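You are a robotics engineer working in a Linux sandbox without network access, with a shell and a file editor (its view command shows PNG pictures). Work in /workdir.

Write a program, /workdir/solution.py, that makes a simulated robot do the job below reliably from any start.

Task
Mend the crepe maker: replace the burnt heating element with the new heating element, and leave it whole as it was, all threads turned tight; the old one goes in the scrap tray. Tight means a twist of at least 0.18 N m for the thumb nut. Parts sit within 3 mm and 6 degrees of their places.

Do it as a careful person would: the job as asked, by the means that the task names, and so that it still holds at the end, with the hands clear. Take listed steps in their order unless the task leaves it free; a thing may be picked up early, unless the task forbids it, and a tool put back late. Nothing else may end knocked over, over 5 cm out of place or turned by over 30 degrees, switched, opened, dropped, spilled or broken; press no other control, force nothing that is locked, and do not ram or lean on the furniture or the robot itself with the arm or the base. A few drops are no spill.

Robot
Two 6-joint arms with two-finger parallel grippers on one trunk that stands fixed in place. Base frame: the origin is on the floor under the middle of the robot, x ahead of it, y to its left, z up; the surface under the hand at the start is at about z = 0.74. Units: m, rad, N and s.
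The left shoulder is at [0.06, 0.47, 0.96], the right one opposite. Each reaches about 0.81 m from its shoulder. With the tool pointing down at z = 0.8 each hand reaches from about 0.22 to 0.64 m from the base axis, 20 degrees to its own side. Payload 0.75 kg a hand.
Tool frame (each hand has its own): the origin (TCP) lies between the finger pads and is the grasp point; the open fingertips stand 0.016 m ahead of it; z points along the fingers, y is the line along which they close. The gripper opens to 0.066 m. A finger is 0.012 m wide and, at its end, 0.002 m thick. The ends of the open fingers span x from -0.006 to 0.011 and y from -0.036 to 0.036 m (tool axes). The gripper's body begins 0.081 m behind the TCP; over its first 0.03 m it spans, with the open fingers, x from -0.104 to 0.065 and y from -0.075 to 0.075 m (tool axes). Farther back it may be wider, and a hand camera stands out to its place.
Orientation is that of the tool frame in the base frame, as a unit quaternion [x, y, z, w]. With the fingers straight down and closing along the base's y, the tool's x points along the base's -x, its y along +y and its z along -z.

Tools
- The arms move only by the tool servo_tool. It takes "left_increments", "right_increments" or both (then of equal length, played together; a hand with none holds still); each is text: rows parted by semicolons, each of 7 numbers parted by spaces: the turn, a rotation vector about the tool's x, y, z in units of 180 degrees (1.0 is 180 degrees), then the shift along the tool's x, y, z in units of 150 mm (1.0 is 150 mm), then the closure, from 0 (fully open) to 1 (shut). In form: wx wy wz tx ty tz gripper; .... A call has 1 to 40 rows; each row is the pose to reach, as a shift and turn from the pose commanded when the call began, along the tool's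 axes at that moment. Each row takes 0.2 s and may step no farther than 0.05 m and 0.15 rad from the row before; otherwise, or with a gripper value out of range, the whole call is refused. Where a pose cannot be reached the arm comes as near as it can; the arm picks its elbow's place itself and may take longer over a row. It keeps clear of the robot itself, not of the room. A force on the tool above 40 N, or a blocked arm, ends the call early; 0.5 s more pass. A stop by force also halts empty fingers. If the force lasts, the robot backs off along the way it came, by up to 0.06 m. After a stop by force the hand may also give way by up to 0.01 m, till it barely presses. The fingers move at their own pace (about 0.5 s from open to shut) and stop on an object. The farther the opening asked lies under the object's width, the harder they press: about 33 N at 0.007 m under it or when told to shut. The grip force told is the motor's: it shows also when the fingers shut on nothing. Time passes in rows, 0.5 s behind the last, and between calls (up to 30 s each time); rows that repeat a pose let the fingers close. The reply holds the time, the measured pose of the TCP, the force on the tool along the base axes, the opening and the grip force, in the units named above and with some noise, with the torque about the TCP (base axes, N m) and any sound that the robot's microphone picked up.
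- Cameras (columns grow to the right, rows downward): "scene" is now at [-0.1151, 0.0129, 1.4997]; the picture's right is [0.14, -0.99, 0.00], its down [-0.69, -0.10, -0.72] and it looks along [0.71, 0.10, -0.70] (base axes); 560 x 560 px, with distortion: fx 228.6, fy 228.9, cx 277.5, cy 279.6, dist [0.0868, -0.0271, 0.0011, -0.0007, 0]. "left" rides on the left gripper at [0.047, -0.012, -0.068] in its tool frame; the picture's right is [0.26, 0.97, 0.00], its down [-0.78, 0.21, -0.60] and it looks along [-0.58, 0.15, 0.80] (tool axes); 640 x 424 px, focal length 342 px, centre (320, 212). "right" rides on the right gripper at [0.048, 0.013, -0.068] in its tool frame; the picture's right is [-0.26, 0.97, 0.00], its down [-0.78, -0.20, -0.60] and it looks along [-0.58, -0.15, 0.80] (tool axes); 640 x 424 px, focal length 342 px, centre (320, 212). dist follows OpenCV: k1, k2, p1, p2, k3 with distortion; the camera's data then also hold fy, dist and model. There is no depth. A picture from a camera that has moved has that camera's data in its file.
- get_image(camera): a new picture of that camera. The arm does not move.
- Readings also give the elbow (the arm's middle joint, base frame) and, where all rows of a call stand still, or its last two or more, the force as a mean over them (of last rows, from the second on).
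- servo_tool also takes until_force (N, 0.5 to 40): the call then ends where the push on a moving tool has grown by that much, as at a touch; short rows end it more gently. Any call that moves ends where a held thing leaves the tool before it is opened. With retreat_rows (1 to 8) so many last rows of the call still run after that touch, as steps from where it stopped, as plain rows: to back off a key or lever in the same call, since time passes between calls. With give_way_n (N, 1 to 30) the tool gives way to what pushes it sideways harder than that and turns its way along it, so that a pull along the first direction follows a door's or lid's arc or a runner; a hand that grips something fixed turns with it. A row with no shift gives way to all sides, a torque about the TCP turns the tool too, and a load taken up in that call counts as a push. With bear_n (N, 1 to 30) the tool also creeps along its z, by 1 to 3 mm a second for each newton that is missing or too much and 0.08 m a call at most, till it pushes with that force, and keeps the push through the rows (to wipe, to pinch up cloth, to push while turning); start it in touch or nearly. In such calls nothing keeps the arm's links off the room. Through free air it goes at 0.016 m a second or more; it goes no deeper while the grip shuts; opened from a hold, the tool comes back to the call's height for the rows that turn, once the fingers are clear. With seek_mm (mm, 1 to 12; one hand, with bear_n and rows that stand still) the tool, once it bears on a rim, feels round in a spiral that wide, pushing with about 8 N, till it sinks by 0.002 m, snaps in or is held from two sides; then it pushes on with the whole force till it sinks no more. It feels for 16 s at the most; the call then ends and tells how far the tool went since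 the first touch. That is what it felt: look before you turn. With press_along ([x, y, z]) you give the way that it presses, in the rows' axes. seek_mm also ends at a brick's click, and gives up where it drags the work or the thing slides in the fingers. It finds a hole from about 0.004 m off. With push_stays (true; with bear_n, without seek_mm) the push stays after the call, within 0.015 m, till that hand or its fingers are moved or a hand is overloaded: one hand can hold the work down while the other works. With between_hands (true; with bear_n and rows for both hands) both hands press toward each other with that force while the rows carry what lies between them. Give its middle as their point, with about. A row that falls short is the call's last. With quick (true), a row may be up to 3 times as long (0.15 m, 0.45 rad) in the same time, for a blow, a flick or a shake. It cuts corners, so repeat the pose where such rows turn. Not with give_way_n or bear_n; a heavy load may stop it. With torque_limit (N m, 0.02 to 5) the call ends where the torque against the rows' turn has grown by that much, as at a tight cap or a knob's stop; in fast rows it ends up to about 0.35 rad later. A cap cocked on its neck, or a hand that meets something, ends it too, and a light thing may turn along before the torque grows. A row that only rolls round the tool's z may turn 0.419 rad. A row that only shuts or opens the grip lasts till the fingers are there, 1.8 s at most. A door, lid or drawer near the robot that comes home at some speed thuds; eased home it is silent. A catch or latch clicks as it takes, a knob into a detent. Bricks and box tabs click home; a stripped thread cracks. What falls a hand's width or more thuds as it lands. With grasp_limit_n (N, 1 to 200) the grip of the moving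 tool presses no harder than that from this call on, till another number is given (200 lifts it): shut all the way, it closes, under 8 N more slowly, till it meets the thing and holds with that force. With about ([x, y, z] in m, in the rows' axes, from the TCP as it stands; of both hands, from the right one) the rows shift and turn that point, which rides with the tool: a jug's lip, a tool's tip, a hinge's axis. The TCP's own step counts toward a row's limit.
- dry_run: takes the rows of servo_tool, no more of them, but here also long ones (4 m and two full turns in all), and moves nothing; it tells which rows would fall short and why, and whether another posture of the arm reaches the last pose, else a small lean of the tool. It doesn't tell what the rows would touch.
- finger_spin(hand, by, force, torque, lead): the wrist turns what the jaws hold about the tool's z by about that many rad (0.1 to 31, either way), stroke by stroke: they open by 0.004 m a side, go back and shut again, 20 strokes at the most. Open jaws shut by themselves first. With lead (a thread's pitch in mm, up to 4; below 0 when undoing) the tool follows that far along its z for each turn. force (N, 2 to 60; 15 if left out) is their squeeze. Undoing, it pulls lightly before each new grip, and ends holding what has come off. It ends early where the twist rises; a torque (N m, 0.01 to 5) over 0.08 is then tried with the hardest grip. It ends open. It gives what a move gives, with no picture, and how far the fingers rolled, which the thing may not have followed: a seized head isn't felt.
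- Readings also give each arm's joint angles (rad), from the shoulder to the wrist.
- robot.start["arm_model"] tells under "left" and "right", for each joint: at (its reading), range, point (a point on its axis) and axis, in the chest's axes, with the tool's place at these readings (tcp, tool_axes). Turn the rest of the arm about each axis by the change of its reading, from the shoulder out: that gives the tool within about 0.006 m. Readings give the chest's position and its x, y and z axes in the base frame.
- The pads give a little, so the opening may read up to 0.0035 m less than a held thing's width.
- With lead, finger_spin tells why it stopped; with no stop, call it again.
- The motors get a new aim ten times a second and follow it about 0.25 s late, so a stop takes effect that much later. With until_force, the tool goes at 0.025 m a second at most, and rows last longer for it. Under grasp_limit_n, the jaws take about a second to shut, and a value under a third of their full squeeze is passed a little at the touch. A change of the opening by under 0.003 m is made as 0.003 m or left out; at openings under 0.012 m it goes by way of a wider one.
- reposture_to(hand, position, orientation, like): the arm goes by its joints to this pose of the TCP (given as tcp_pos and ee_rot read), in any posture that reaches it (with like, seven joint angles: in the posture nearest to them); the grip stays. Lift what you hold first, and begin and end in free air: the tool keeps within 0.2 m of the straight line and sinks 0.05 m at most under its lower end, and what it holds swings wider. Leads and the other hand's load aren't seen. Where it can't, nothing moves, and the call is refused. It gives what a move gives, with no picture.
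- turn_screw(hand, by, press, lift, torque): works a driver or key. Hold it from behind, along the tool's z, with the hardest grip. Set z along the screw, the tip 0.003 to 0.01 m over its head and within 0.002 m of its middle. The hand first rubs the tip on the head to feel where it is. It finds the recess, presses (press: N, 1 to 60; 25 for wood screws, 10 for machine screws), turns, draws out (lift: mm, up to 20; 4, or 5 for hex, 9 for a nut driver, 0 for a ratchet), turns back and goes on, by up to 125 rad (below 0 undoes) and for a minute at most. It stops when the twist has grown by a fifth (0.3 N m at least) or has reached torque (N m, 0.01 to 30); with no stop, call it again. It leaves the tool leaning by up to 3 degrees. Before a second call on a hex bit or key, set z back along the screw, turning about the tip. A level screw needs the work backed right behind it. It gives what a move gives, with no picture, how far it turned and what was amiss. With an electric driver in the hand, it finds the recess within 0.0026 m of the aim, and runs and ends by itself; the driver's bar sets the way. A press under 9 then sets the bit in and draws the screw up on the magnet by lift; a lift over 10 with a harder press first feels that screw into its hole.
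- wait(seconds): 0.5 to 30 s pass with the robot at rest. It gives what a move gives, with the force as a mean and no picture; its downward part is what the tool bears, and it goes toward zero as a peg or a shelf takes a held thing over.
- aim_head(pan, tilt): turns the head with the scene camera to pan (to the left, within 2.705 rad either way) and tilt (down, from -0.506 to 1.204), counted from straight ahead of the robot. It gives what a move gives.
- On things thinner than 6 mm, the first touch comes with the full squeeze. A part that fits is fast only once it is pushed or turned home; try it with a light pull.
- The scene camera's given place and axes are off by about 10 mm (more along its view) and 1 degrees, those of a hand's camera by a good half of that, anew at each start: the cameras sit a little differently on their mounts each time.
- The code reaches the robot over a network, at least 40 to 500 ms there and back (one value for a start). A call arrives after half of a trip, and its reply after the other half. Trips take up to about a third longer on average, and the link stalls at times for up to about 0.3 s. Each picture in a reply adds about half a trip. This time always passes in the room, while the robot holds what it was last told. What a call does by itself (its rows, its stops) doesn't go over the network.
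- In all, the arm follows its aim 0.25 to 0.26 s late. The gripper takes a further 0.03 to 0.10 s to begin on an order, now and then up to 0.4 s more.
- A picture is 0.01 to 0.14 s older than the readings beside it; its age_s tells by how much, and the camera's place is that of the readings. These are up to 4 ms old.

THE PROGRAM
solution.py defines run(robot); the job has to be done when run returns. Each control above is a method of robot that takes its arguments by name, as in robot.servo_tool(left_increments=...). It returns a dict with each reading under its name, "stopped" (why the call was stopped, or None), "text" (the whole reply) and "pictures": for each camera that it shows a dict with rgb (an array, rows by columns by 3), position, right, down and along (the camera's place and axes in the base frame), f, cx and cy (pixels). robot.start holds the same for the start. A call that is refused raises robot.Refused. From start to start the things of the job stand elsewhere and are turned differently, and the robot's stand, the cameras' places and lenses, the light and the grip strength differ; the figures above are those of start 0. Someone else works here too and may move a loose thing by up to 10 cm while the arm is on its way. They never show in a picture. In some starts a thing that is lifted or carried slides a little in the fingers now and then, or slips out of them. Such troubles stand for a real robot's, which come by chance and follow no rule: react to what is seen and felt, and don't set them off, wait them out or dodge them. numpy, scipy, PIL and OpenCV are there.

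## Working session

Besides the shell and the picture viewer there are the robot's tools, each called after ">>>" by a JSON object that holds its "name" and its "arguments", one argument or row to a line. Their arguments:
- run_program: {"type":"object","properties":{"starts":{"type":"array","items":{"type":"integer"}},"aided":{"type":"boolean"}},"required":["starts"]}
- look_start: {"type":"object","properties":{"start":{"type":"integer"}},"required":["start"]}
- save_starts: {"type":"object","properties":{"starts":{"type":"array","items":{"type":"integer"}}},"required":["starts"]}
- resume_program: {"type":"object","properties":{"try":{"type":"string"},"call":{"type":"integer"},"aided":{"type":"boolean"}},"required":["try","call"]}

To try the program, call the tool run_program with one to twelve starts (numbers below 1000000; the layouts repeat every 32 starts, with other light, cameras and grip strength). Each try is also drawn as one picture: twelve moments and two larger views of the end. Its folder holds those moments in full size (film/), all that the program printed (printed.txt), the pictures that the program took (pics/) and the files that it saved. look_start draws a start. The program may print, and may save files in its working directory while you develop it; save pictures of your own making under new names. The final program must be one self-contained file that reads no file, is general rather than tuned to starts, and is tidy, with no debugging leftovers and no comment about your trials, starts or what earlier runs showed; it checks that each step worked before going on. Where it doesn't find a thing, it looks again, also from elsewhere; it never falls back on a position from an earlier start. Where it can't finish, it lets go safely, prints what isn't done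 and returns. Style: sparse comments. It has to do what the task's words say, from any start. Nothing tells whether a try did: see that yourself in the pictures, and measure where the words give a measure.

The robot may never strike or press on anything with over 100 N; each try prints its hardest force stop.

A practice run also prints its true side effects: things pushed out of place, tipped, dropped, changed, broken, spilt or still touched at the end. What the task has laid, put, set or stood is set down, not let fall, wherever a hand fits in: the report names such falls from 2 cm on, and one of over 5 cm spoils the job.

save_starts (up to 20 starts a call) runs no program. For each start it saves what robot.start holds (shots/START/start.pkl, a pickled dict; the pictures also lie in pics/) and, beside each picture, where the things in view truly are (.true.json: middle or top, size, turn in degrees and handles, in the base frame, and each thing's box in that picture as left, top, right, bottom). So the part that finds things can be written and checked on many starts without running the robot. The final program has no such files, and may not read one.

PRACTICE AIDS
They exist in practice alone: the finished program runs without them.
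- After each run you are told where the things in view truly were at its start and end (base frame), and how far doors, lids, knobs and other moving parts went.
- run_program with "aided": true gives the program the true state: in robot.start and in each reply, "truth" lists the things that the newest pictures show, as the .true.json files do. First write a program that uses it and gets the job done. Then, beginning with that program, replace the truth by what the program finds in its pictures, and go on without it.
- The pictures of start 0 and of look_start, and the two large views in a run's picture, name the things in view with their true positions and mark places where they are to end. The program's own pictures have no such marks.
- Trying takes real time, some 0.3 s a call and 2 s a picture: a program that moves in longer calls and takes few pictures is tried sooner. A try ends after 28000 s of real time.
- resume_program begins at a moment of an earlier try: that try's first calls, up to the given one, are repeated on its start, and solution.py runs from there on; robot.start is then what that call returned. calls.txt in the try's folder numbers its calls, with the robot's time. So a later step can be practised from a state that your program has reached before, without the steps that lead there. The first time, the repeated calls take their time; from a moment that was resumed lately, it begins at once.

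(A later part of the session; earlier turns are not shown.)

View /workdir/pics/a.png

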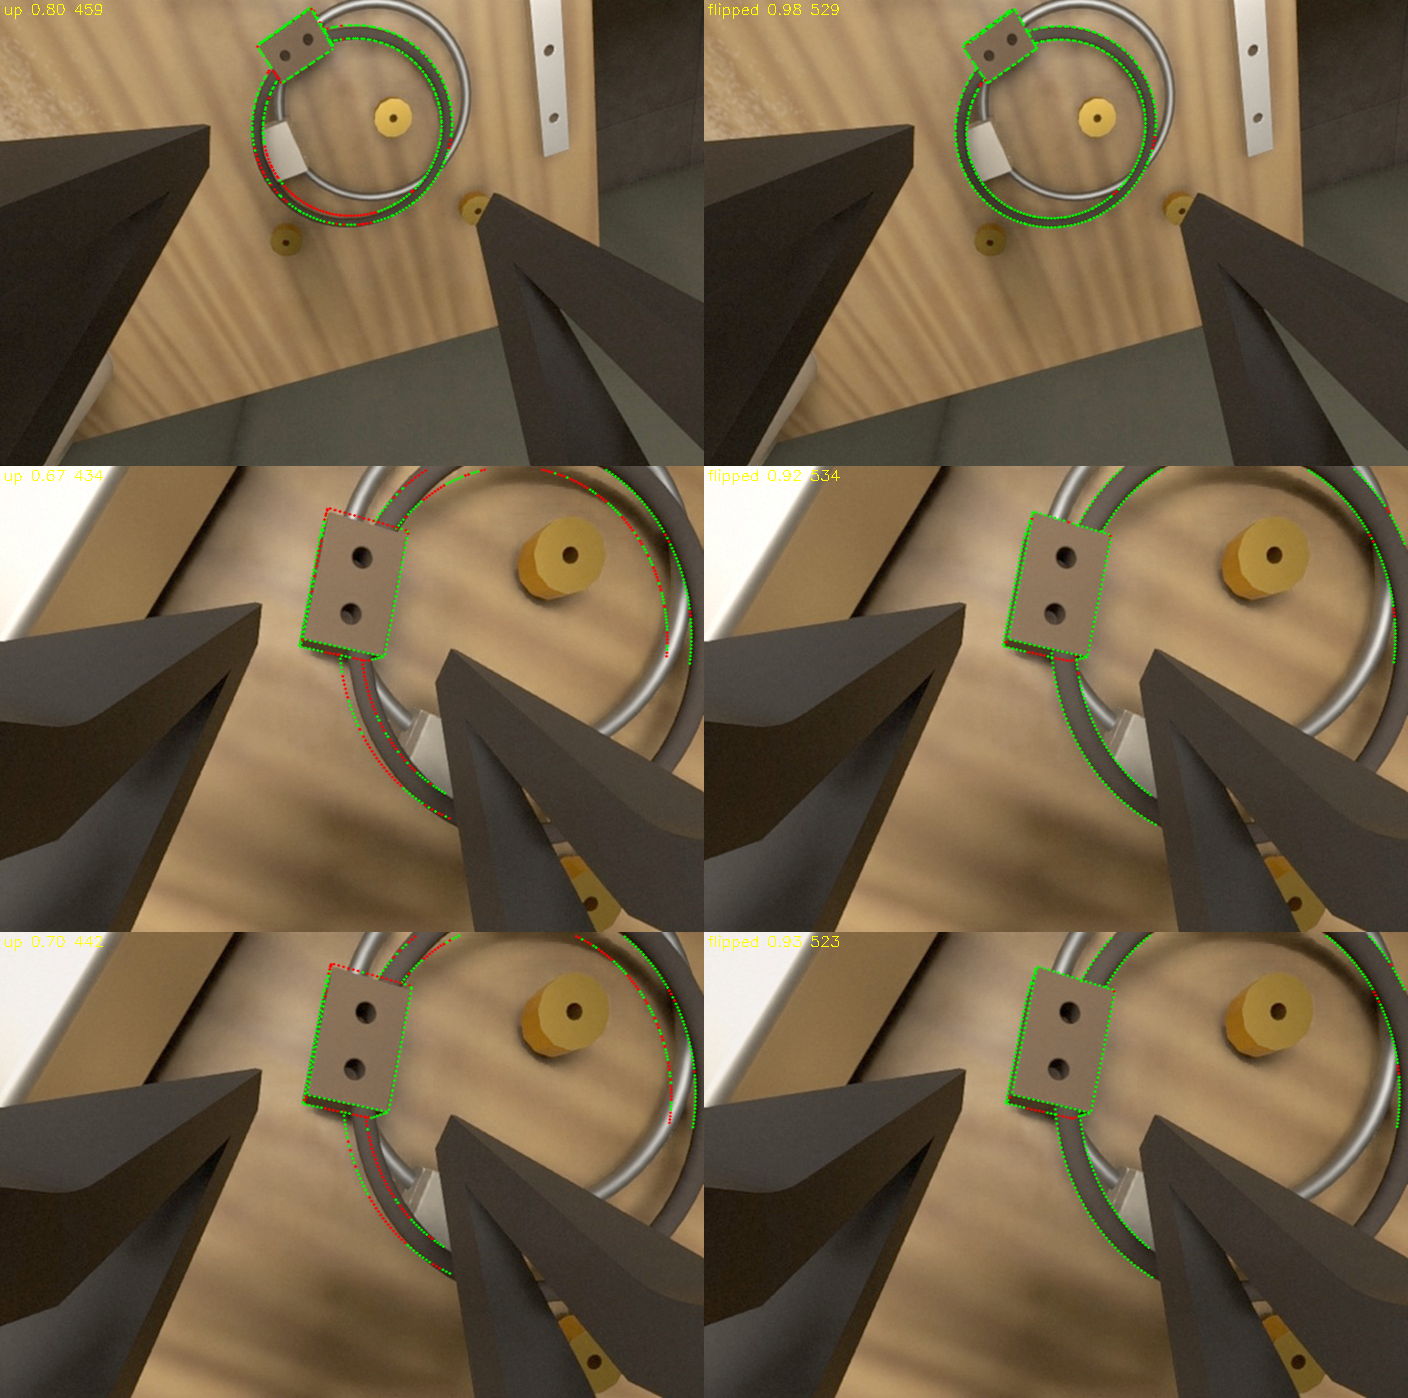

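```bash
cd /workdir/dev; wc -l src/*; cat build.sh; cat src/00_head.py src/10_kin.py src/20_vision.py
```

```text
    88 src/00_head.py
    50 src/10_kin.py
   322 src/20_vision.py
   132 src/30_shapes.py
   337 src/40_arm.py
    77 src/45_table.py
   222 src/50_planner.py
   208 src/55_looking.py
   330 src/60_handling.py
   117 src/65_nuts.py
   355 src/70_job.py
    23 src/90_run.py
  2261 total
#!/bin/bash
# usage: build.sh LAST TRIES [RESUME]   e.g. build.sh 99 3 "('020',5)"
cd /workdir/dev
( cat src/[0-8]*.py devhead.py; sed "s/@LAST@/$1/; s/@TRIES@/$2/; s/@RESUME@/${3:-None}/" devrun.py ) > ../solution.py
python3 -m py_compile ../solution.py
"""Replaces the heating element of a crepe maker with two soft arms, guided by the hand cameras."""
import cv2
import numpy as np
from scipy.optimize import least_squares
from scipy.spatial.transform import Rotation

MM = 1e-3
DEG = np.pi / 180
TABLE = 0.74
SIDE = {'left': 1.0, 'right': -1.0}
X, Y, Z = np.eye(3)


# ---------------------------------------------------------------- poses

def tf(p=(0, 0, 0), w=(0, 0, 0)):
    T = np.eye(4)
    T[:3, :3] = cv2.Rodrigues(np.array(w, float))[0]
    T[:3, 3] = p
    return T


def inv(T):
    out = np.eye(4)
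    out[:3, :3] = T[:3, :3].T
    out[:3, 3] = -T[:3, :3].T @ T[:3, 3]
    return out


def rx(a):
    return tf(w=(a, 0, 0))


def ry(a):
    return tf(w=(0, a, 0))


def rz(a):
    return tf(w=(0, 0, a))


def up(z):
    return tf((0, 0, z))


def rotvec(T):
    return Rotation.from_matrix(T[:3, :3]).as_rotvec()


def twist(T):
    return np.r_[T[:3, 3], rotvec(T)]


def apply(T, P):
    return np.asarray(P, float) @ T[:3, :3].T + T[:3, 3]


def norm(v):
    return np.linalg.norm(v, axis=-1)


def unit(v):
    return v / (norm(v)[..., None] + 1e-12)


def wrap(a):
    return (a + np.pi) % (2 * np.pi) - np.pi


def yaw_of(T):
    return np.arctan2(T[1, 0] - T[0, 1], T[0, 0] + T[1, 1])


def tilt_of(T):
    return np.arccos(np.clip(T[2, 2], -1, 1))


def flat(x, y, z, yaw):
    return tf((x, y, z), (0, 0, yaw))


def levelled(T, point):
    """The level pose that leaves a point of a thing where it is."""
    return flat(*apply(T, point), yaw_of(T)) @ tf(-point)


def blend(A, B, t):
    return tf((B - A)[:3, 3] * t) @ A @ tf(w=rotvec(inv(A) @ B) * t)


# ---------------------------------------------------------------- arm geometry

LOW = np.array([-3.0, -1.75, 0.2, -2.4, 0.2, -3.0])
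HIGH = np.array([3.0, 1.2, 3.05, 2.4, 2.17, 3.0])
UPPER, FORE, HAND = np.array([0.05955, 0, 0.3]), 0.3, 0.1998


def shoulder(side):
    return np.array([0.06, 0.47 * side, 0.96])


def links(side, q):
    A = [tf(shoulder(side), (0, 0, -side * q[0]))]
    A.append(A[-1] @ ry(q[1]))
    A.append(A[-1] @ tf(UPPER, (0, q[2], 0)))
    A.append(A[-1] @ tf((0, 0, FORE), (0, 0, -side * q[3])))
    A.append(A[-1] @ ry(q[4]))
    A.append(A[-1] @ tf((0, 0, HAND), (0, 0, -side * q[5])))
    return A


def forward(side, q):
    return links(side, q)[-1]


def jacobian(side, q):
    A = links(side, q)
    axes = np.array([T[:3, 1] if i in (1, 2, 4) else -side * T[:3, 2] for i, T in enumerate(A)])
    return np.c_[np.cross(axes, [(A[-1] - T)[:3, 3] for T in A]), axes].T


def inverse(side, T):
    """Joints for a tool pose, elbow up; NaN where the wrist is out of reach."""
    w = T[:3, 3] - HAND * T[:3, 2] - shoulder(side)
    upper, crook = norm(UPPER), np.arctan2(UPPER[0], UPPER[2])
    cosine = (w @ w - upper ** 2 - FORE ** 2) / (2 * upper * FORE)
    if abs(cosine) > 1:
        return np.full(6, np.nan)
    bend, waist = np.arccos(cosine), np.arctan2(w[1], w[0])
    lift = np.arctan2(norm(w[:2]), w[2]) - np.arctan2(FORE * np.sin(bend), upper + FORE * cosine) - crook
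    R = inv(rz(waist) @ ry(lift + bend + crook)) @ T
    return np.array([-side * waist, lift, bend + crook, -side * np.arctan2(R[1, 2], R[0, 2]),
                     np.arccos(np.clip(R[2, 2], -1, 1)), -side * np.arctan2(R[2, 1], -R[2, 0])])


def down(p, yaw=0.0, pitch=0.0):
    """Fingers down. At yaw 0 they close along y and the camera looks along +x; pitch tips them that way."""
    return tf(p) @ rz(yaw) @ ry(np.pi - pitch)


# ---------------------------------------------------------------- fitting outlines to pictures

# Doubts of a pose, along and about its axes.
TRACKED = np.array([4 * MM] * 3 + [1 * DEG] * 3)
ROUGH = np.array([15 * MM] * 3 + [4 * DEG] * 3)
FAR = np.array([20 * MM, 20 * MM, 8 * MM, 1 * DEG, 1 * DEG, 5 * DEG])
LYING = np.array([8 * MM, 8 * MM, 3 * MM, 0.7 * DEG, 0.7 * DEG, 5 * DEG])
HELD = np.array([3 * MM] * 3 + [4 * DEG] * 3)
LOOSE = np.array([10 * MM] * 3 + [12 * DEG] * 3)


class Shape:
    """Outline samples and hiding solids of a rigid thing. Built in mm, kept in m."""

    def __init__(self, step=1.5):
        self.step, self.data, self.solids = step, np.zeros((0, 17)), []
        self.weight = 1.0

    def curve(self, P, T, length, r=0.0, side=0, faces=None, own=-1):
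        row = np.zeros((len(P), 17))
        row[:, :3], row[:, 3:6] = P * MM, T
        row[:, 6:11] = r * MM, side, own, length / len(P) * MM, self.weight
        if faces is not None:
            row[:, 11:] = np.ravel(faces)
        self.data = np.vstack([self.data, row])

    def join(self, other, shift=np.zeros(3)):
        data = other.data.copy()
        data[:, :3] += shift
        data[data[:, 8] >= 0, 8] += len(self.solids)
        self.data = np.vstack([self.data, data])
        self.solids += [(kind, a + shift, b + shift * (1 if kind == 'box' else Z)) for kind, a, b in other.solids]
        return self

    def line(self, a, b, **kw):
        a, b = np.array(a, float), np.array(b, float)
        n = max(2, int(norm(b - a) / self.step + 0.37))
        self.curve(a + np.outer((np.arange(n) + 0.5) / n, b - a), unit(b - a), norm(b - a), **kw)

    def circle(self, x, y, z, radius, span=(0, 2 * np.pi), **kw):
        length = radius * (span[1] - span[0])
        n = max(10, int(length / self.step + 0.37))
        a = span[0] + (np.arange(n) + 0.5) / n * (span[1] - span[0])
        c, s = np.cos(a), np.sin(a)
        self.curve(np.c_[x + radius * c, y + radius * s, z + 0 * a], np.c_[-s, c, 0 * a], length, **kw)

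    def box(self, lo, hi, r=0.0, foot=True):
        lo, hi = np.minimum(lo, hi).astype(float), np.maximum(lo, hi).astype(float)
        self.solids.append(('box', (lo + 0.3 + 0.3 * r) * MM, (hi - 0.3 - 0.3 * r) * MM))
        for k, i, j in ((0, 1, 2), (1, 2, 0), (2, 0, 1)):
            for si, sj in ((-1, -1), (-1, 1), (1, -1), (1, 1)):
                if not foot and ((i == 2 and si < 0) or (j == 2 and sj < 0)):
                    continue
                a = lo + r
                a[i], a[j] = (hi[i] - r if si > 0 else a[i]), (hi[j] - r if sj > 0 else a[j])
                b = a.copy()
                b[k] = hi[k] - r
                if r == 0:
                    self.line(a, b)
                    continue
                for side in (-1, 1):
                    self.line(a, b, r=r, side=side, faces=(si * np.eye(3)[i], sj * np.eye(3)[j]),
                              own=len(self.solids) - 1)

    def drum(self, x, y, r, z0, z1, foot=True, top=True):
        self.solids.append(('drum', np.array([x, y, z0 + 0.2]) * MM, np.array([r - 0.3, 0, z1 - 0.2]) * MM))
        for z in [z0] * foot + [z1] * top:
            self.circle(x, y, z, r)
        for side in (-1, 1):
            self.line((x, y, z0), (x, y, z1), r=r, side=side, own=len(self.solids) - 1)

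    def hides(self, P, eye, own=-1):
        hidden = np.zeros(len(P), bool)
        D = eye - P
        D[np.abs(D) < 1e-9] = 1e-9
        for k, (kind, a, b) in enumerate(self.solids):
            t0, t1 = (a - P) / D, (b - P) / D
            near, far = np.minimum(t0, t1), np.maximum(t0, t1)
            if kind == 'box':
                near, far = near.max(1), far.min(1)
            else:
                o, d = P[:, :2] - a[:2], D[:, :2]
                dd = (d * d).sum(1)
                mid = -(o * d).sum(1) / dd
                half2 = mid ** 2 - ((o * o).sum(1) - b[0] ** 2) / dd
                half = np.where(half2 > 0, np.sqrt(np.abs(half2)), -1.0)
                near, far = np.maximum(near[:, 2], mid - half), np.minimum(far[:, 2], mid + half)
            hidden |= (far > np.maximum(near, 0)) & (near < 1) & (own != k)
        return hidden

    def distance(self, P):
        """How far points lie outside the solids."""
        return np.min([np.maximum(a - P, P - b).max(1) if kind == 'box' else
                       np.max([norm(P[:, :2] - a[:2]) - b[0], a[2] - P[:, 2], P[:, 2] - b[2]], 0)
                       for kind, a, b in self.solids], 0)

    def cloud(self, T=np.eye(4)):
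        return apply(T, self.data[::3, :3])

    def points(self, eye):
        d = self.data
        P, T, r = d[:, :3], d[:, 3:6], d[:, 6]
        across = eye - P
        across -= T * (across * T).sum(1)[:, None]
        sine = np.clip(r / (norm(across) + 1e-9), 0, 1)[:, None]
        across = unit(across)
        n = d[:, 7:8] * np.cross(T, across) * np.sqrt(1 - sine ** 2) + across * sine
        facing = ((n * d[:, 11:14]).sum(1) >= 0) & ((n * d[:, 14:17]).sum(1) >= 0)
        return P + r[:, None] * n, facing


class Picture:
    """A camera picture with its lens, edge maps and a mask of the pixels that may be used."""

    def __init__(self, raw):
        self.rgb = np.ascontiguousarray(raw['rgb'])
        self.K = np.array([[raw['f'], 0, raw['cx']], [0, raw.get('fy', raw['f']), raw['cy']], [0, 0, 1.0]])
        if 'dist' in raw:
            self.rgb = cv2.undistort(self.rgb, self.K, np.array(raw['dist'], float))
        self.h, self.w = self.rgb.shape[:2]
        self.pose = tf(raw['position'], Rotation.from_matrix(np.c_[raw['right'], raw['down'], raw['along']]).as_rotvec())
        level = np.percentile(self.rgb[..., 1], 80) + 10.0
        self.soft = cv2.GaussianBlur(np.sqrt((self.rgb.astype(np.float32) + 4) / level), (0, 0), 0.8)
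        self.free = np.ones((self.h, self.w), np.uint8)
        self.maps = {}

    def project(self, P):
        return P[..., :2] / np.maximum(P[..., 2:], 1e-3) * self.K.diagonal()[:2] + self.K[:2, 2] - 0.5

    def ray(self, uv):
        uv = np.asarray(uv, float)
        return np.concatenate([(uv + 0.5 - self.K[:2, 2]) / self.K.diagonal()[:2], np.ones_like(uv[..., :1])], -1)

    def on_level(self, uv, z):
        d = self.ray(uv) @ self.pose[:3, :3].T
        return self.pose[:3, 3] + d * ((z - self.pose[2, 3]) / np.minimum(d[..., 2:], -1e-3))

    def pixel(self, P):
        return self.project(apply(inv(self.pose), P))

    def usable(self, uv, margin=3):
        u, v = np.round(uv[..., 0]).astype(int), np.round(uv[..., 1]).astype(int)
        inside = (u >= margin) & (u < self.w - margin) & (v >= margin) & (v < self.h - margin)
        return inside & (self.free[np.clip(v, 0, self.h - 1), np.clip(u, 0, self.w - 1)] > 0)

    def blank(self, shape, T):
        """Leaves out the edges of a thing that is known to be at the pose T."""
        for u, v in outline(self, shape, inv(self.pose) @ T, spacing=2.0)[2]:
            cv2.circle(self.free, (round(u), round(v)), 2, 0, -1)
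        self.maps = {}

    def sample(self, uv, image=None):
        uv = uv.astype(np.float32)
        return cv2.remap(self.soft if image is None else image, uv[..., 0], uv[..., 1], cv2.INTER_LINEAR,
                         borderMode=cv2.BORDER_REPLICATE)

    def edge_maps(self, blur):
        """Nearness to an edge, for each of twelve directions."""
        if blur not in self.maps:
            soft = cv2.GaussianBlur(self.soft, (0, 0), 0.6)
            gx, gy = cv2.Sobel(soft, -1, 1, 0, scale=0.125), cv2.Sobel(soft, -1, 0, 1, scale=0.125)
            xx, yy, xy = (cv2.GaussianBlur(g.sum(2), (0, 0), 1) for g in (gx * gx, gy * gy, gx * gy))
            angle = 0.5 * np.arctan2(2 * xy, xx - yy)
            size = np.sqrt(np.hypot(xx - yy, 2 * xy))
            size = size ** 2 / (size ** 2 + 0.035 ** 2) * self.free
            grow = cv2.getStructuringElement(cv2.MORPH_ELLIPSE, (blur | 1, blur | 1))
            maps = []
            for k in range(12):
                m = (size * np.cos(angle - k * np.pi / 12) ** 24).astype(np.float32)
                m = cv2.GaussianBlur(cv2.dilate(m, grow), (0, 0), max(0.5, blur / 2.5))
                maps.append(np.pad((m - 0.6 * cv2.blur(m, (41, 41))) * self.free, 1))
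            self.maps[blur] = np.array(maps)
        return self.maps[blur]

    def support(self, uv, normal, blur):
        k = np.round(np.arctan2(normal[..., 1], normal[..., 0]) * 12 / np.pi).astype(int) % 12
        u = np.clip(uv[..., 0] + 1.5, 0, self.w + 1).astype(int)
        v = np.clip(uv[..., 1] + 1.5, 0, self.h + 1).astype(int)
        return self.edge_maps(blur)[k, v, u]

    def edges_near(self, uv, normal, reach):
        """Offsets along the normals, and strengths, of the edges that cross them."""
        pitch = 0.5 if reach < 5 else 1.0
        s = np.arange(-reach - 1.5, reach + 1.6, pitch)
        line = uv[:, None] + s[None, :, None] * normal[:, None]
        along = normal[:, None, ::-1] * (1, -1)
        profile = sum(self.sample(line + t * along) for t in (-1.5, 0, 1.5)) / 3
        g = norm(profile[:, 2:] - profile[:, :-2]) / (2 * pitch)
        a, b, c = g[:, :-2], g[:, 1:-1], g[:, 2:]
        peak = (b > a) & (b >= c) & (b > 0.012) & self.usable(line[:, 2:-2], 1)
        offset = s[2:-2] + pitch * np.clip(0.5 * (a - c) / np.minimum(a - 2 * b + c, -1e-9), -0.5, 0.5)
        return offset, np.where(peak, b ** 2 / (b ** 2 + 0.03 ** 2) * np.sqrt(b / (g.max(1)[:, None] + 1e-9)), 0)


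def outline(pic, shape, T, others=(), spacing=3.0, margin=None):
    """The visible samples of a shape at pose T in the camera: rows, points, pixels, normals, weights."""
    eye = inv(T)[:3, 3]
    P, ok = shape.points(eye)
    C = apply(T, P)
    uv = pic.project(C)
    run = pic.project(C + shape.data[:, 9:10] * (shape.data[:, 3:6] @ T[:3, :3].T)) - uv
    length = np.minimum(norm(run), spacing)
    ok &= (C[:, 2] > 0.02) & (np.diff(np.floor(np.cumsum(length) / spacing + 1e-6), prepend=0) > 0)
    ok &= pic.usable(uv) if margin is None else (np.abs(uv - pic.K[:2, 2]) < pic.K[:2, 2] + margin).all(1)
    rows = np.flatnonzero(ok)
    rows = rows[~shape.hides(P[rows], eye, shape.data[rows, 8])]
    for other, place in others:
        back = inv(place)
        rows = rows[~other.hides(apply(back, C[rows]), back[:3, 3])]
    return rows, P[rows], uv[rows], unit(run[rows])[:, ::-1] * (1, -1), shape.data[rows, 10]


class Fit:
    """A pose in a camera, how sure it is, and how much of the outline the picture bears out."""

    def __init__(self, T, info, share=0.0, count=0.0):
        self.T, self.info, self.share, self.count = T, info, share, count
        self.merit = count * (2 - 1 / max(share, 0.01))


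def refine(pic, shape, T, spread, others=(), reaches=(12, 8, 5, 3, 2), prior=None):
    """Pulls the outline onto the picture's edges. spread: doubt of the prior along and about the shape's axes."""
    prior = T if prior is None else prior
    stiff = np.diag(1 / np.square(spread)) if np.ndim(spread) == 1 else spread
    fit = Fit(T, np.zeros((6, 6)))
    for reach in reaches:
        rows, P, uv, normal, weight = outline(pic, shape, T, others)
        if len(rows) < 6:
            return Fit(T, np.zeros((6, 6)))
        offset, strength = pic.edges_near(uv, normal, reach)
        for scale in (reach / 1.5, reach / 2.2, reach / 3, reach / 3):
            C = apply(T, P)
            miss = offset - ((pic.project(C) - uv) * normal).sum(1)[:, None]
            vote = strength / (1 + (miss / scale) ** 2) ** 2
            best = vote.argmax(1)[:, None]
            miss, vote = np.take_along_axis(miss, best, 1)[:, 0], np.take_along_axis(vote, best, 1)[:, 0]
            slope = np.c_[normal, -(normal * C[:, :2]).sum(1) / C[:, 2]] * (pic.K[0, 0] / C[:, 2:]) @ T[:3, :3]
            J = np.c_[slope, np.cross(P, slope)]
            w = vote * weight / (1.0 + scale ** 2)
            info = J.T @ (J * w[:, None])
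            step = np.linalg.solve(info + stiff, J.T @ (w * miss) - stiff @ twist(inv(prior) @ T))
            T = T @ tf(step[:3], step[3:])
        good = ((strength > 0.2) & (np.abs(miss[:, None] + offset - np.take_along_axis(offset, best, 1)) < 1.3)).any(1)
        fit = Fit(T, info, float(good @ weight / weight.sum()), float(good @ weight))
    return fit


def swing(pic, shape, T, others=(), reach=48, rolls=(0,), zooms=(1,), keep=3):
    """Poses that fit best when the camera is swung by up to reach pixels."""
    blur = 5 if reach > 20 else 3
    steps = np.arange(-reach, reach + 1, blur - 1.0)
    shifts = np.stack(np.meshgrid(steps, steps), -1).reshape(-1, 2)
    rows, P, uv, normal, weight = outline(pic, shape, T, others, spacing=6.0, margin=60)
    if len(rows) < 6:
        return [T]
    C = apply(T, P)
    middle = unit(unit(C).mean(0))
    turns = Rotation.from_rotvec(np.c_[-shifts[:, 1], shifts[:, 0], 0 * shifts[:, 0]] / pic.K[0, 0]).as_matrix()
    found = []
    for roll in rolls:
        for zoom in zooms:
            move = tf(middle * (zoom - 1) * norm(C).mean(), middle * roll)
            score = pic.support(pic.project(apply(move, C) @ turns.transpose(0, 2, 1)), normal, blur) @ weight
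            grid = score.reshape(len(steps), -1).astype(np.float32)
            for k in np.flatnonzero(grid == cv2.dilate(grid, np.ones((3, 3)))):
                found.append((score[k], k, move))
    found.sort(key=lambda f: -f[0])
    return [tf(w=Rotation.from_matrix(turns[k]).as_rotvec()) @ move @ T for _, k, move in found[:keep]]


def find(pic, shape, T, spread, others=(), reach=18):
    """Fits a shape that is expected near the pose T, given in the base frame like those of the things that hide it."""
    back = inv(pic.pose)
    T, others = back @ T, [(other, back @ P) for other, P in others]
    steps = np.arange(-(reach // 40), reach // 40 + 1)
    starts = [T] + swing(pic, shape, T, others, reach, 0.06 * steps, 1 + 0.045 * steps, keep=len(steps) + 1)
    return max((refine(pic, shape, S, spread, others, prior=T) for S in starts), key=lambda f: f.count)


def scan(pic, shape, poses, size, blur, keep=6, face_on=0.0):
    """Those of the poses, each shifted level by up to size, that fit the picture best; four to a place at most.
    face_on is the least cosine between a pose's z axis and the line of sight."""
    back = inv(pic.pose)
    pitch = (blur - 1) * max((back @ poses[0])[2, 3], 0.1) / pic.K[0, 0]
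    axes = [np.arange(-half, half + pitch, pitch) for half in np.broadcast_to(size, 2)]
    grid = np.stack(np.meshgrid(*axes, [0.0], indexing='ij'), -1).reshape(-1, 3)
    found, best = [], []
    for pose in poses:
        rows, P, uv, normal, weight = outline(pic, shape, back @ pose, spacing=4.0, margin=np.inf)
        if len(rows) < 6:
            continue
        few = slice(None, None, len(rows) // 90 + 1)
        C = (apply(back @ pose, P[few])[None] + (grid @ back[:3, :3].T)[:, None]).astype(np.float32)
        score = pic.support(pic.project(C), normal[few], blur) @ weight[few] / weight[few].sum()
        score *= np.abs(unit(C.mean(1)) @ (back @ pose)[:3, 2]) >= face_on
        field = score.reshape(len(axes[0]), -1).astype(np.float32)
        peaks = np.flatnonzero(field == cv2.dilate(field, np.ones((5, 5))))
        found += [(score[k], tf(grid[k]) @ pose) for k in peaks[np.argsort(-score[peaks])[:4]]]
    for _, T in sorted(found, key=lambda f: -f[0]):
        if len(best) < keep and sum(norm(pic.pixel(T[:3, 3]) - pic.pixel(B[:3, 3])) < 4 * blur for B in best) < 4:
            best.append(T)
    return best


def spin(pic, shape, core, T):
    """Fits the round core of a shape near T, and turns the shape about it to where it fits best."""
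    T = find(pic, core, T, LOOSE).T

    def score(turned):
        rows, P, uv, normal, weight = outline(pic, shape, turned, margin=np.inf)
        return (pic.support(uv, normal, 7) - 0.25 * pic.usable(uv)) @ weight / (weight.sum() + 1e-9)

    return pic.pose @ max((T @ rz(a) for a in np.arange(0, 360, 4) * DEG), key=score)


def in_view(pic, shape, T, others):
    """The share of a shape's outline that shows in the usable part of the picture."""
    back = inv(pic.pose)
    shown = outline(pic, shape, back @ T, [(other, back @ P) for other, P in others])[4]
    return shown.sum() / (outline(pic, shape, back @ T, margin=np.inf)[4].sum() + 1e-9)
```

```bash
cd /workdir/dev; cat src/30_shapes.py src/40_arm.py
```

```text
# ---------------------------------------------------------------- the things, in mm

MOUNT = {'left': tf((0.0476, -0.0126, -0.068), (-0.5435, -0.4183, 1.2643)),
         'right': tf((0.0476, 0.0126, -0.068), (-0.4479, -0.5818, 1.759))}


def finger_corners(opening, back):
    """The four corners of a finger's cross-section, back mm behind its tip."""
    y, z = opening / 2 / MM, 16 - back
    return np.array([(x, y + thick, z) for thick in (0.099 * back, 2.08 + 0.432 * back)
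                     for x in (7.73 + 0.203 * back, -2.06 - 0.359 * back)])


def fingers_shape(opening):
    s = Shape(1.0)
    for mirror in ((1, 1, 1), (1, -1, 1)):
        tip, near, mid, far = (finger_corners(opening, back) * mirror for back in (0, 1, 26, 40))
        s.line(tip[0], tip[1])
        s.line(near[1], far[1])
        s.line(near[2], mid[2])
    return s


def mask_fingers(pic, mount, opening):
    for mirror in ((1, 1, 1), (1, -1, 1)):
        base = np.array([(x, opening / 2 / MM + y, z) for x in (-25, 30) for y in (4, 32) for z in (-22, -55)])
        for P in (np.vstack([finger_corners(opening, back) for back in (0, 62)]), base):
            uv = pic.project(apply(inv(mount), P * mirror * MM))
            hull = cv2.convexHull(np.clip(uv, -5000, 5000).astype(np.int32))
            cv2.fillConvexPoly(pic.free, hull, 0)
            cv2.polylines(pic.free, [hull], True, 0, 7)


def housing_shape():
    s = Shape()
    s.box((-148, -117.9, 4.2), (148, 117.9, 60.8), r=3.5)
    for g in (-1, 1):
        s.line((147.7 * g, -114, 58.8), (147.7 * g, 114, 58.8))
        s.line((-144, 117.6 * g, 58.8), (144, 117.6 * g, 58.8))
    s.circle(0, 0, 60.5, 99.8)
    for x in (-130, 130):
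        s.drum(x, 0, 11.9, 60.5, 103.4)
        s.drum(x, 0, 2.85, 103.4, 122, foot=False, top=False)
    s.drum(0, 0, 9, 61.5, 74.6, top=False)
    s.drum(0, 0, 2.85, 74.6, 97.5, foot=False, top=False)
    s.box((-21.8, -89.8, 60.5), (21.8, -60.2, 65.8), foot=False)
    return s


def disc_shape():
    s = Shape()
    s.drum(0, 0, 109.4, 34.8, 42.8)
    s.drum(0, 0, 107.4, 0, 34.8, top=False)
    return s


def plate_shape():
    s = disc_shape()
    for g in (-1, 1):
        s.box((100 * g, -17.9, 31), (165 * g, 17.9, 36.5))
        s.box((157.3 * g, -27.7, 21.2), (176.8 * g, 27.7, 41.6), r=3.7)
        s.circle(130 * g, 0, 36.6, 3.9)
    return s


def nut_shape():
    s = Shape(1.0)
    s.drum(0, 0, 13.75, 6.3, 18.1)
    s.drum(0, 0, 7.6, 0, 6.3, top=False)
    for z in (0, 18.1):
        s.circle(0, 0, z, 3.05)
    return s


def bar_shape():
    s = Shape()
    s.box((-79.7, -10, 0), (79.7, 10, 10))
    for x in (-50, 0, 50):
        for z in (0, 10):
            s.circle(x, 0, z, 3.63)
    return s


def ring_shape():
    s = Shape()
    for side in (-1, 1):
        s.circle(0, 0, 4.2, 71.9, r=3.9, side=side)
    return s


def element_shape():
    s = ring_shape()
    s.weight = 2.5
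    s.box((-19.9, -87.8, 0.5), (19.9, -62.1, 24.6))
    return s


def tray_shape():
    s = Shape(3.0)
    s.box((-110, -107.5, 0), (110, 107.5, 22))
    return s


def patch(x, y0, y1):
    """Points that cover a rectangle on the table."""
    axes = [np.linspace(a, b, int((b - a) / 18) + 2) for a, b in ((-x, x), (y0, y1))]
    return np.stack(np.meshgrid(*axes, [0.0]), -1).reshape(-1, 3) * MM


def hoops(*radii):
    angles = [np.linspace(0, 2 * np.pi, int(r / 2.5) + 2)[1:] for r in radii]
    return np.vstack([r * MM * np.c_[np.cos(a), np.sin(a), 0 * a] for r, a in zip(radii, angles)])


def attitudes(yaws, pitches, rolls=(0,)):
    return [rz(yaw * DEG) @ ry(pitch * DEG) @ rx(roll * DEG) for roll in rolls for pitch in pitches for yaw in yaws]


HOUSING, PLATE, NUT, BAR = housing_shape(), plate_shape(), nut_shape(), bar_shape()
ELEMENT, TRAY = element_shape(), tray_shape()

# For finding a thing anew: its round core, its middle, and the ways in which it may have come to lie.
CORES = {ELEMENT: ring_shape(), PLATE: disc_shape()}
MIDDLES = {NUT: 12.2 * MM * Z, BAR: 5 * MM * Z, ELEMENT: 4.2 * MM * Z, PLATE: 33 * MM * Z, TRAY: 11 * MM * Z}
RESTS = {NUT: attitudes([0], (0, 46, 90, 180)), BAR: attitudes([0], [0], (0, 90)), ELEMENT: attitudes([0], [0])}
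ATTITUDES = {NUT: attitudes([0], (0, 180)) + attitudes(range(0, 360, 30), (46, 90)),
             BAR: attitudes(range(0, 180, 8), (0, -22, 22, -45, 45), (0, 90)),
             ELEMENT: [A for k in range(6) for A in attitudes(np.linspace(0, 360, 5 * k + 2)[1:], [13 * k])],
             PLATE: attitudes([0], [0]) + attitudes(range(0, 360, 45), (12, 24)),
             TRAY: attitudes(range(0, 90, 8), [0])}


# ---------------------------------------------------------------- the robot

class Trouble(Exception):
    pass


FRICTION = np.array([5, 9, 7, 4, 3, 6]) * 1e-3
SLACK = np.array([0, 20, 0, 0, 0, 6]) * 1e-3
STIFFNESS = np.array([75, 180, 180, 50, 130, 20])
ARM_DOUBT = [0.02, 0.012, 0.018, 0.05, 0.04, 0.05] + [0.7 * MM] * 3 + [0.2 * DEG] * 3
OPEN = 0.066


def closure(opening):
    return float(np.clip(1 - opening / OPEN, 0, 1))


class Rig:
    def __init__(self, robot):
        self.robot, self.now = robot, robot.start
        self.state = np.zeros(24)
        self.doubt = np.diag(np.square(ARM_DOUBT * 2 + [0] * 6))
        self.anchor = np.eye(4)
        self.left, self.right = Arm(self, 'left', 0), Arm(self, 'right', 12)

    def call(self, tool, **arguments):
        self.now = {**self.now, **getattr(self.robot, tool)(**arguments)}
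        return self.now

    def set_anchor(self, T):
        """Takes a thing that stands level at a known height, somewhere near T, as the mark to learn from."""
        self.anchor = flat(*T[:2, 3], TABLE, yaw_of(T))
        self.doubt[24:], self.doubt[:, 24:] = 0, 0
        self.doubt[24:, 24:] = np.diag(np.square([0.05, 0.05, 0.5 * MM, 0.1 * DEG, 0.1 * DEG, 0.3]))

    def picture(self, camera):
        return Picture(self.call('get_image', camera=camera)['pictures'][camera])

    def play(self, aims, free=False, **options):
        """Plays a list of commanded poses and finger openings for each arm. False if it was cut short."""
        count = max(len(steps) for steps in aims.values())
        aims = {arm: arm.script(steps, count) for arm, steps in aims.items()}
        for k in range(0, count, 40):
            before = {arm: arm.q for arm in aims}
            rows = {arm.name + '_increments': arm.rows(path[k:k + 40]) for arm, path in aims.items()}
            reply = self.call('servo_tool', **rows, **options)
            cut = bool(reply['stopped']) or 'out of reach' in reply['text']
            for arm, path in aims.items():
                arm.aim = path[k:k + 40][-1][0]
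                if cut:
                    arm.aim = arm.read_pose()
                elif free and k + 40 >= count:
                    arm.rebase(before[arm])
            lost = [part for part in map(Arm.lost_load, aims) if part]
            if lost:
                raise Trouble('the %s has slipped out of the fingers' % lost[0].name)
            if cut:
                return False
        return True

    def move(self, aims, free=False):
        if not self.play(aims, free):
            raise Trouble('a move was cut short (%s)' % (self.now['stopped'] or 'out of reach'))

    def ease(self, *arms):
        """Stops pressing."""
        self.play({arm: [blend(arm.aim, arm.read_pose(), t) for t in (0.5, 1)] for arm in arms})


class Arm:
    """One arm. Poses are true ones: what the joints read, corrected by what the camera has shown."""

    def __init__(self, rig, name, first):
        self.rig, self.name, self.side, self.first = rig, name, SIDE[name], first
        self.aim = self.read_pose()
        self.grip = closure(self.opening)
        self.mount = MOUNT[name]
        self.way = np.zeros(6)
        self.load, self.carried, self.span = None, np.eye(4), 0.0
        self.views = 0

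    @property
    def error(self):
        """Offsets of the six joints and of the camera's mount."""
        return self.rig.state[self.first:self.first + 12]

    def read(self, what):
        return self.rig.now[self.name + '_' + what]

    def read_pose(self):
        return tf(self.read('tcp_pos'), Rotation.from_quat(self.read('ee_rot')).as_rotvec())

    @property
    def opening(self):
        return self.read('opening')

    def joints_of(self, T):
        q = inverse(self.side, T)
        read = np.delete(self.read('joint angles'), 2)
        return q if np.abs(q - read).max() < 0.1 else read

    @property
    def q(self):
        return self.joints_of(self.read_pose())

    def true(self, q):
        return forward(self.side, q + self.error[:6])

    @property
    def pose(self):
        return self.true(self.q)

    @property
    def load_pose(self):
        return self.camera(self.q) @ self.carried

    def placing(self, P):
        """The tool pose that brings the load to the pose P."""
        return P @ inv(self.load_pose) @ self.pose

    def solve(self, T):
        return inverse(self.side, T) - self.error[:6]

    def reaches(self, *poses, spare=0.0):
        q, margin = np.array([self.solve(T) for T in poses]), spare * np.array([0.1, 0.1, 0.45, 0.1, 0.1, 0.1])
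        return bool(np.all(q > LOW + margin) and np.all(q < HIGH - margin))

    def holds(self, width):
        return abs(self.opening - width) < 0.0045

    def lost_load(self):
        part = self.load
        if part and self.grip == 1 and self.opening < self.span - 0.006:
            part.pose, part.astray, self.load = self.load_pose, True, None
            return part
        return None

    def sag(self, q):
        """How far the joints have to be led to bear the load."""
        return jacobian(self.side, q)[2] * self.load.weight / STIFFNESS if self.load and self.load.weight else 0.0

    def lead(self):
        return self.joints_of(self.aim) - self.q - self.sag(self.q)

    def rebase(self, before):
        """After a move through free air the command can only be a friction's breadth from the joints."""
        q, lead = self.q, np.clip(self.lead(), -1.4 * FRICTION, 1.4 * FRICTION)
        self.aim = forward(self.side, q + self.sag(q) + np.where(np.abs(q - before) > 0.012, self.way * FRICTION, lead))

    def script(self, steps, count):
        aim, out = self.aim, []
        for step in steps:
            if np.ndim(step):
                aim = step
            else:
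                self.grip = closure(step)
            out.append((aim, self.grip))
        return out + out[-1:] * (count - len(out))

    def rows(self, script):
        back = inv(self.aim)
        return '; '.join(' '.join('%.6f' % v for v in (*rotvec(back @ T) / np.pi, *(back @ T)[:3, 3] / 0.15, grip))
                         for T, grip in script)

    def aims(self, joints):
        """Commands that lead each joint by its friction, so that the tool follows the path."""
        q, lead, out = self.q, np.clip(self.lead(), -2 * FRICTION, 2 * FRICTION), []
        for target in joints:
            moves = np.abs(target - q) > 2.5e-3
            self.way = np.where(moves, np.sign(target - q), self.way)
            lead = np.where(moves, self.way * FRICTION, lead)
            q = np.where(moves, target, q)
            out.append(forward(self.side, q + lead + self.sag(q)))
        return out

    def straight(self, A, B, step):
        move = twist(inv(A) @ B)
        n = int(max(norm(move[:3]) / step, norm(move[3:]) / 0.1)) + 1
        return [self.solve(blend(A, B, k / n)) for k in range(1, n + 1)]

    def arc(self, A, B):
        """Joints from pose A to pose B: straight for a load if the arm can, else an arc that never dips below both.
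        A long roll is made first, by itself."""
        a, b = self.solve(A), self.solve(B)
        n = int(max(np.abs(b - a)[:5].max() / 0.09, norm((B - A)[:3, 3]) / 0.03)) + 1
        excess = b[5] - a[5] - np.clip(b[5] - a[5], -0.06 * n - 0.3, 0.06 * n + 0.3)
        rolls = int(np.ceil(abs(excess) / 0.39))
        joints = [a + np.eye(6)[5] * excess * k / rolls for k in range(rolls + 1)] if rolls else []
        a = a + np.eye(6)[5] * excess
        middle = apply(inv(self.pose) @ self.load_pose, self.load.middle) if self.load else np.zeros(3)
        for n in range(n, 99):
            poses = [self.true(a + (b - a) * k / n) for k in range(n + 1)]
            line = np.linspace(apply(poses[0], middle), apply(B, middle), n + 1)
            direct = [tf(p - apply(T, middle)) @ T for p, T in zip(line, poses)]
            if self.load and self.reaches(*direct, spare=-0.3):
                poses = direct
            else:
                poses = [up(max(0, min(A[2, 3], B[2, 3]) - T[2, 3])) @ T for T in poses]
            steps = np.array([twist(inv(S) @ T) for S, T in zip(poses, poses[1:])])
            if norm(steps[:, :3]).max() < 0.033 and norm(steps[:, 3:]).max() < 0.115:
                break
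        return joints + [self.solve(T) for T in poses[1:]]

    def checked(self, joints):
        if np.isnan(joints).any() or (np.abs(np.clip(joints[-1], LOW, HIGH) - joints[-1]) > 0.1).any():
            raise Trouble('a pose is out of reach of the %s arm' % self.name)
        return self.aims(joints)

    def eased(self, joints):
        """Slows a fast path at its end, so that the arm does not run past it."""
        last = joints[-1] - ([self.q] + joints)[-2]
        fast = np.abs(last[:5]).max() > 0.028
        return self.checked(joints[:-1] + [joints[-1] - last * k for k in ((0.5, 0.17, 0) if fast else [0])])

    def path(self, poses, step=0.02):
        return self.eased([q for A, B in zip([self.pose] + list(poses), poses) for q in self.straight(A, B, step)])

    def above(self, T, height):
        """The pose T raised to a height, or as far as the arm reaches."""
        poses = (up(share * max(0, height - T[2, 3])) @ T for share in (1, 0.85, 0.7, 0.5, 0.25))
        return next((P for P in poses if self.reaches(P, spare=-0.3)), T)

    def route(self, T, height=0.0):
        """Up, across with the tool no lower than height, and down."""
        A, B = self.above(self.pose, height), self.above(T, height)
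        self.checked([self.solve(A), self.solve(B)])
        return self.eased(self.straight(self.pose, A, 0.03) * int(height > self.pose[2, 3]) + self.arc(A, B)
                          + self.straight(B, T, 0.03) * int(height > T[2, 3]))

    def swing(self, T, height=0.0):
        self.rig.move({self: self.route(T, height)}, free=True)

    def line(self, *poses, step=0.02, free=True):
        self.rig.move({self: self.path(poses, step)}, free)

    def fingers(self, opening):
        self.rig.play({self: [opening]})

    def joint_steps(self, point, shift, turn=None):
        """Steps of the shoulder and the wrist that shift a point held by the hand and turn it about the vertical."""
        J = jacobian(self.side, self.q + self.error[:6])
        J = np.vstack([J[:3] + np.cross(J[3:].T, point - self.pose[:3, 3]).T, J[5]])
        used, wanted = ([1, 3, 4], shift) if turn is None else ([1, 3, 4, 5], np.r_[shift, turn])
        steps = np.zeros(6)
        steps[used] = np.linalg.solve(J[:len(used), used], wanted)
        return steps

    def nudged(self, steps):
        """Commands for small steps of single joints; one that turns back first takes up its slack."""
        way = np.where(steps != 0, np.sign(steps), self.way)
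        start, self.way = self.joints_of(self.aim) + (way - self.way) / 2 * SLACK, way
        n = int(np.abs(steps).max() / 0.012) + 1
        return [forward(self.side, start + steps * k / n) for k in range(1, n + 1)]

    def pressing(self, T, force):
        """The command that holds the tool at T while it exerts a force."""
        q = self.solve(T)
        return forward(self.side, q + jacobian(self.side, q)[:3].T @ force / STIFFNESS)

    def settle(self, T, tolerance=1.8 * MM):
        for _ in range(2):
            miss = (self.pose - T)[:3, 3]
            if norm(miss) < tolerance:
                return
            if miss[2] > 4 * MM and self.read('force')[2] > 12:
                raise Trouble('the fingers have come down on something')
            self.line(T)

    def approach(self, T):
        """Lines up with the pose T and goes there along the fingers."""
        x, y, z = apply(inv(T), self.pose[:3, 3])
        if np.hypot(x, y) > 6 * MM:
            self.line(T @ up(z), step=0.012)
        self.line(*[T @ up(max(z, -0.025))] * int(np.hypot(x, y) > 3 * MM), T, step=0.012)
        self.settle(T)

    # the camera

    def camera(self, q):
        return self.true(q) @ tf(self.error[6:9], self.error[9:]) @ self.mount

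    def look(self, mask=True):
        pic = self.rig.picture(self.name)
        pic.q = self.q
        pic.pose = self.camera(pic.q)
        if mask:
            mask_fingers(pic, self.mount, self.opening)
        return pic

    def view(self, target, distance, yaw, pitch=0.0, row=0.25):
        """The tool pose that shows a point above the middle of the picture."""
        T = down((0, 0, 0), yaw, pitch)
        return tf(np.asarray(target) - apply(T @ self.mount, unit(np.array([0, -row, 1])) * distance)) @ T

    def find_mount(self):
        """Finds where the camera sits, from the fingers' outline at two openings."""
        prior, spread = inv(MOUNT[self.name]), np.array([4 * MM] * 3 + [0.4 * DEG] * 3)
        stiff = np.diag(spread ** -2)
        for opening in (OPEN, 0.036):
            self.fingers(opening)
            pic, shape = self.look(mask=False), fingers_shape(self.opening)
            starts = swing(pic, shape, prior, zooms=(0.88, 0.94, 1, 1.06, 1.12), keep=8) if opening == OPEN else [prior]
            fit = max((refine(pic, shape, T, stiff, prior=prior) for T in starts), key=lambda f: f.count)
            log('mount %.2f' % fit.share, mmdeg(MOUNT[self.name] @ fit.T))
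            if fit.share < 0.8:
                self.fingers(OPEN)
                return False
            prior, stiff = fit.T, stiff + fit.info
        self.mount = inv(prior)
        self.fingers(OPEN)
        return True

    def learn(self, pic, fit, creep=0.0):
        """Kalman update of the arms' offsets and the anchor's pose from a view of the anchor."""
        rig = self.rig
        P, joints = rig.doubt, np.arange(6) + self.first
        P[joints, joints] += 0.7e-3 ** 2
        P[[24, 25, 29], [24, 25, 29]] += np.square([1, 1, 6]) * creep ** 2
        state, anchor = rig.state, rig.anchor

        def residual(x):
            rig.state = state + x[:24]
            return twist(inv(fit.T) @ inv(self.camera(pic.q)) @ anchor @ tf(x[24:27], x[27:]))

        R = 4 * np.linalg.inv(fit.info + np.eye(6)) + np.diag(np.square([0.2 * MM] * 3 + [0.1 * DEG] * 3))
        x = np.zeros(30)
        for _ in range(2):
            r = residual(x)
            H = np.array([(residual(x + 1e-5 * e) - r) / 1e-5 for e in np.eye(30)]).T
            K = P @ H.T @ np.linalg.inv(H @ P @ H.T + R)
            x = K @ (H @ x - r)
        rig.state, rig.anchor = state + x[:24], anchor @ tf(x[24:27], x[27:])
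        rig.doubt = P - K @ H @ P
        self.views += 1
        pic.pose = self.camera(pic.q)
```

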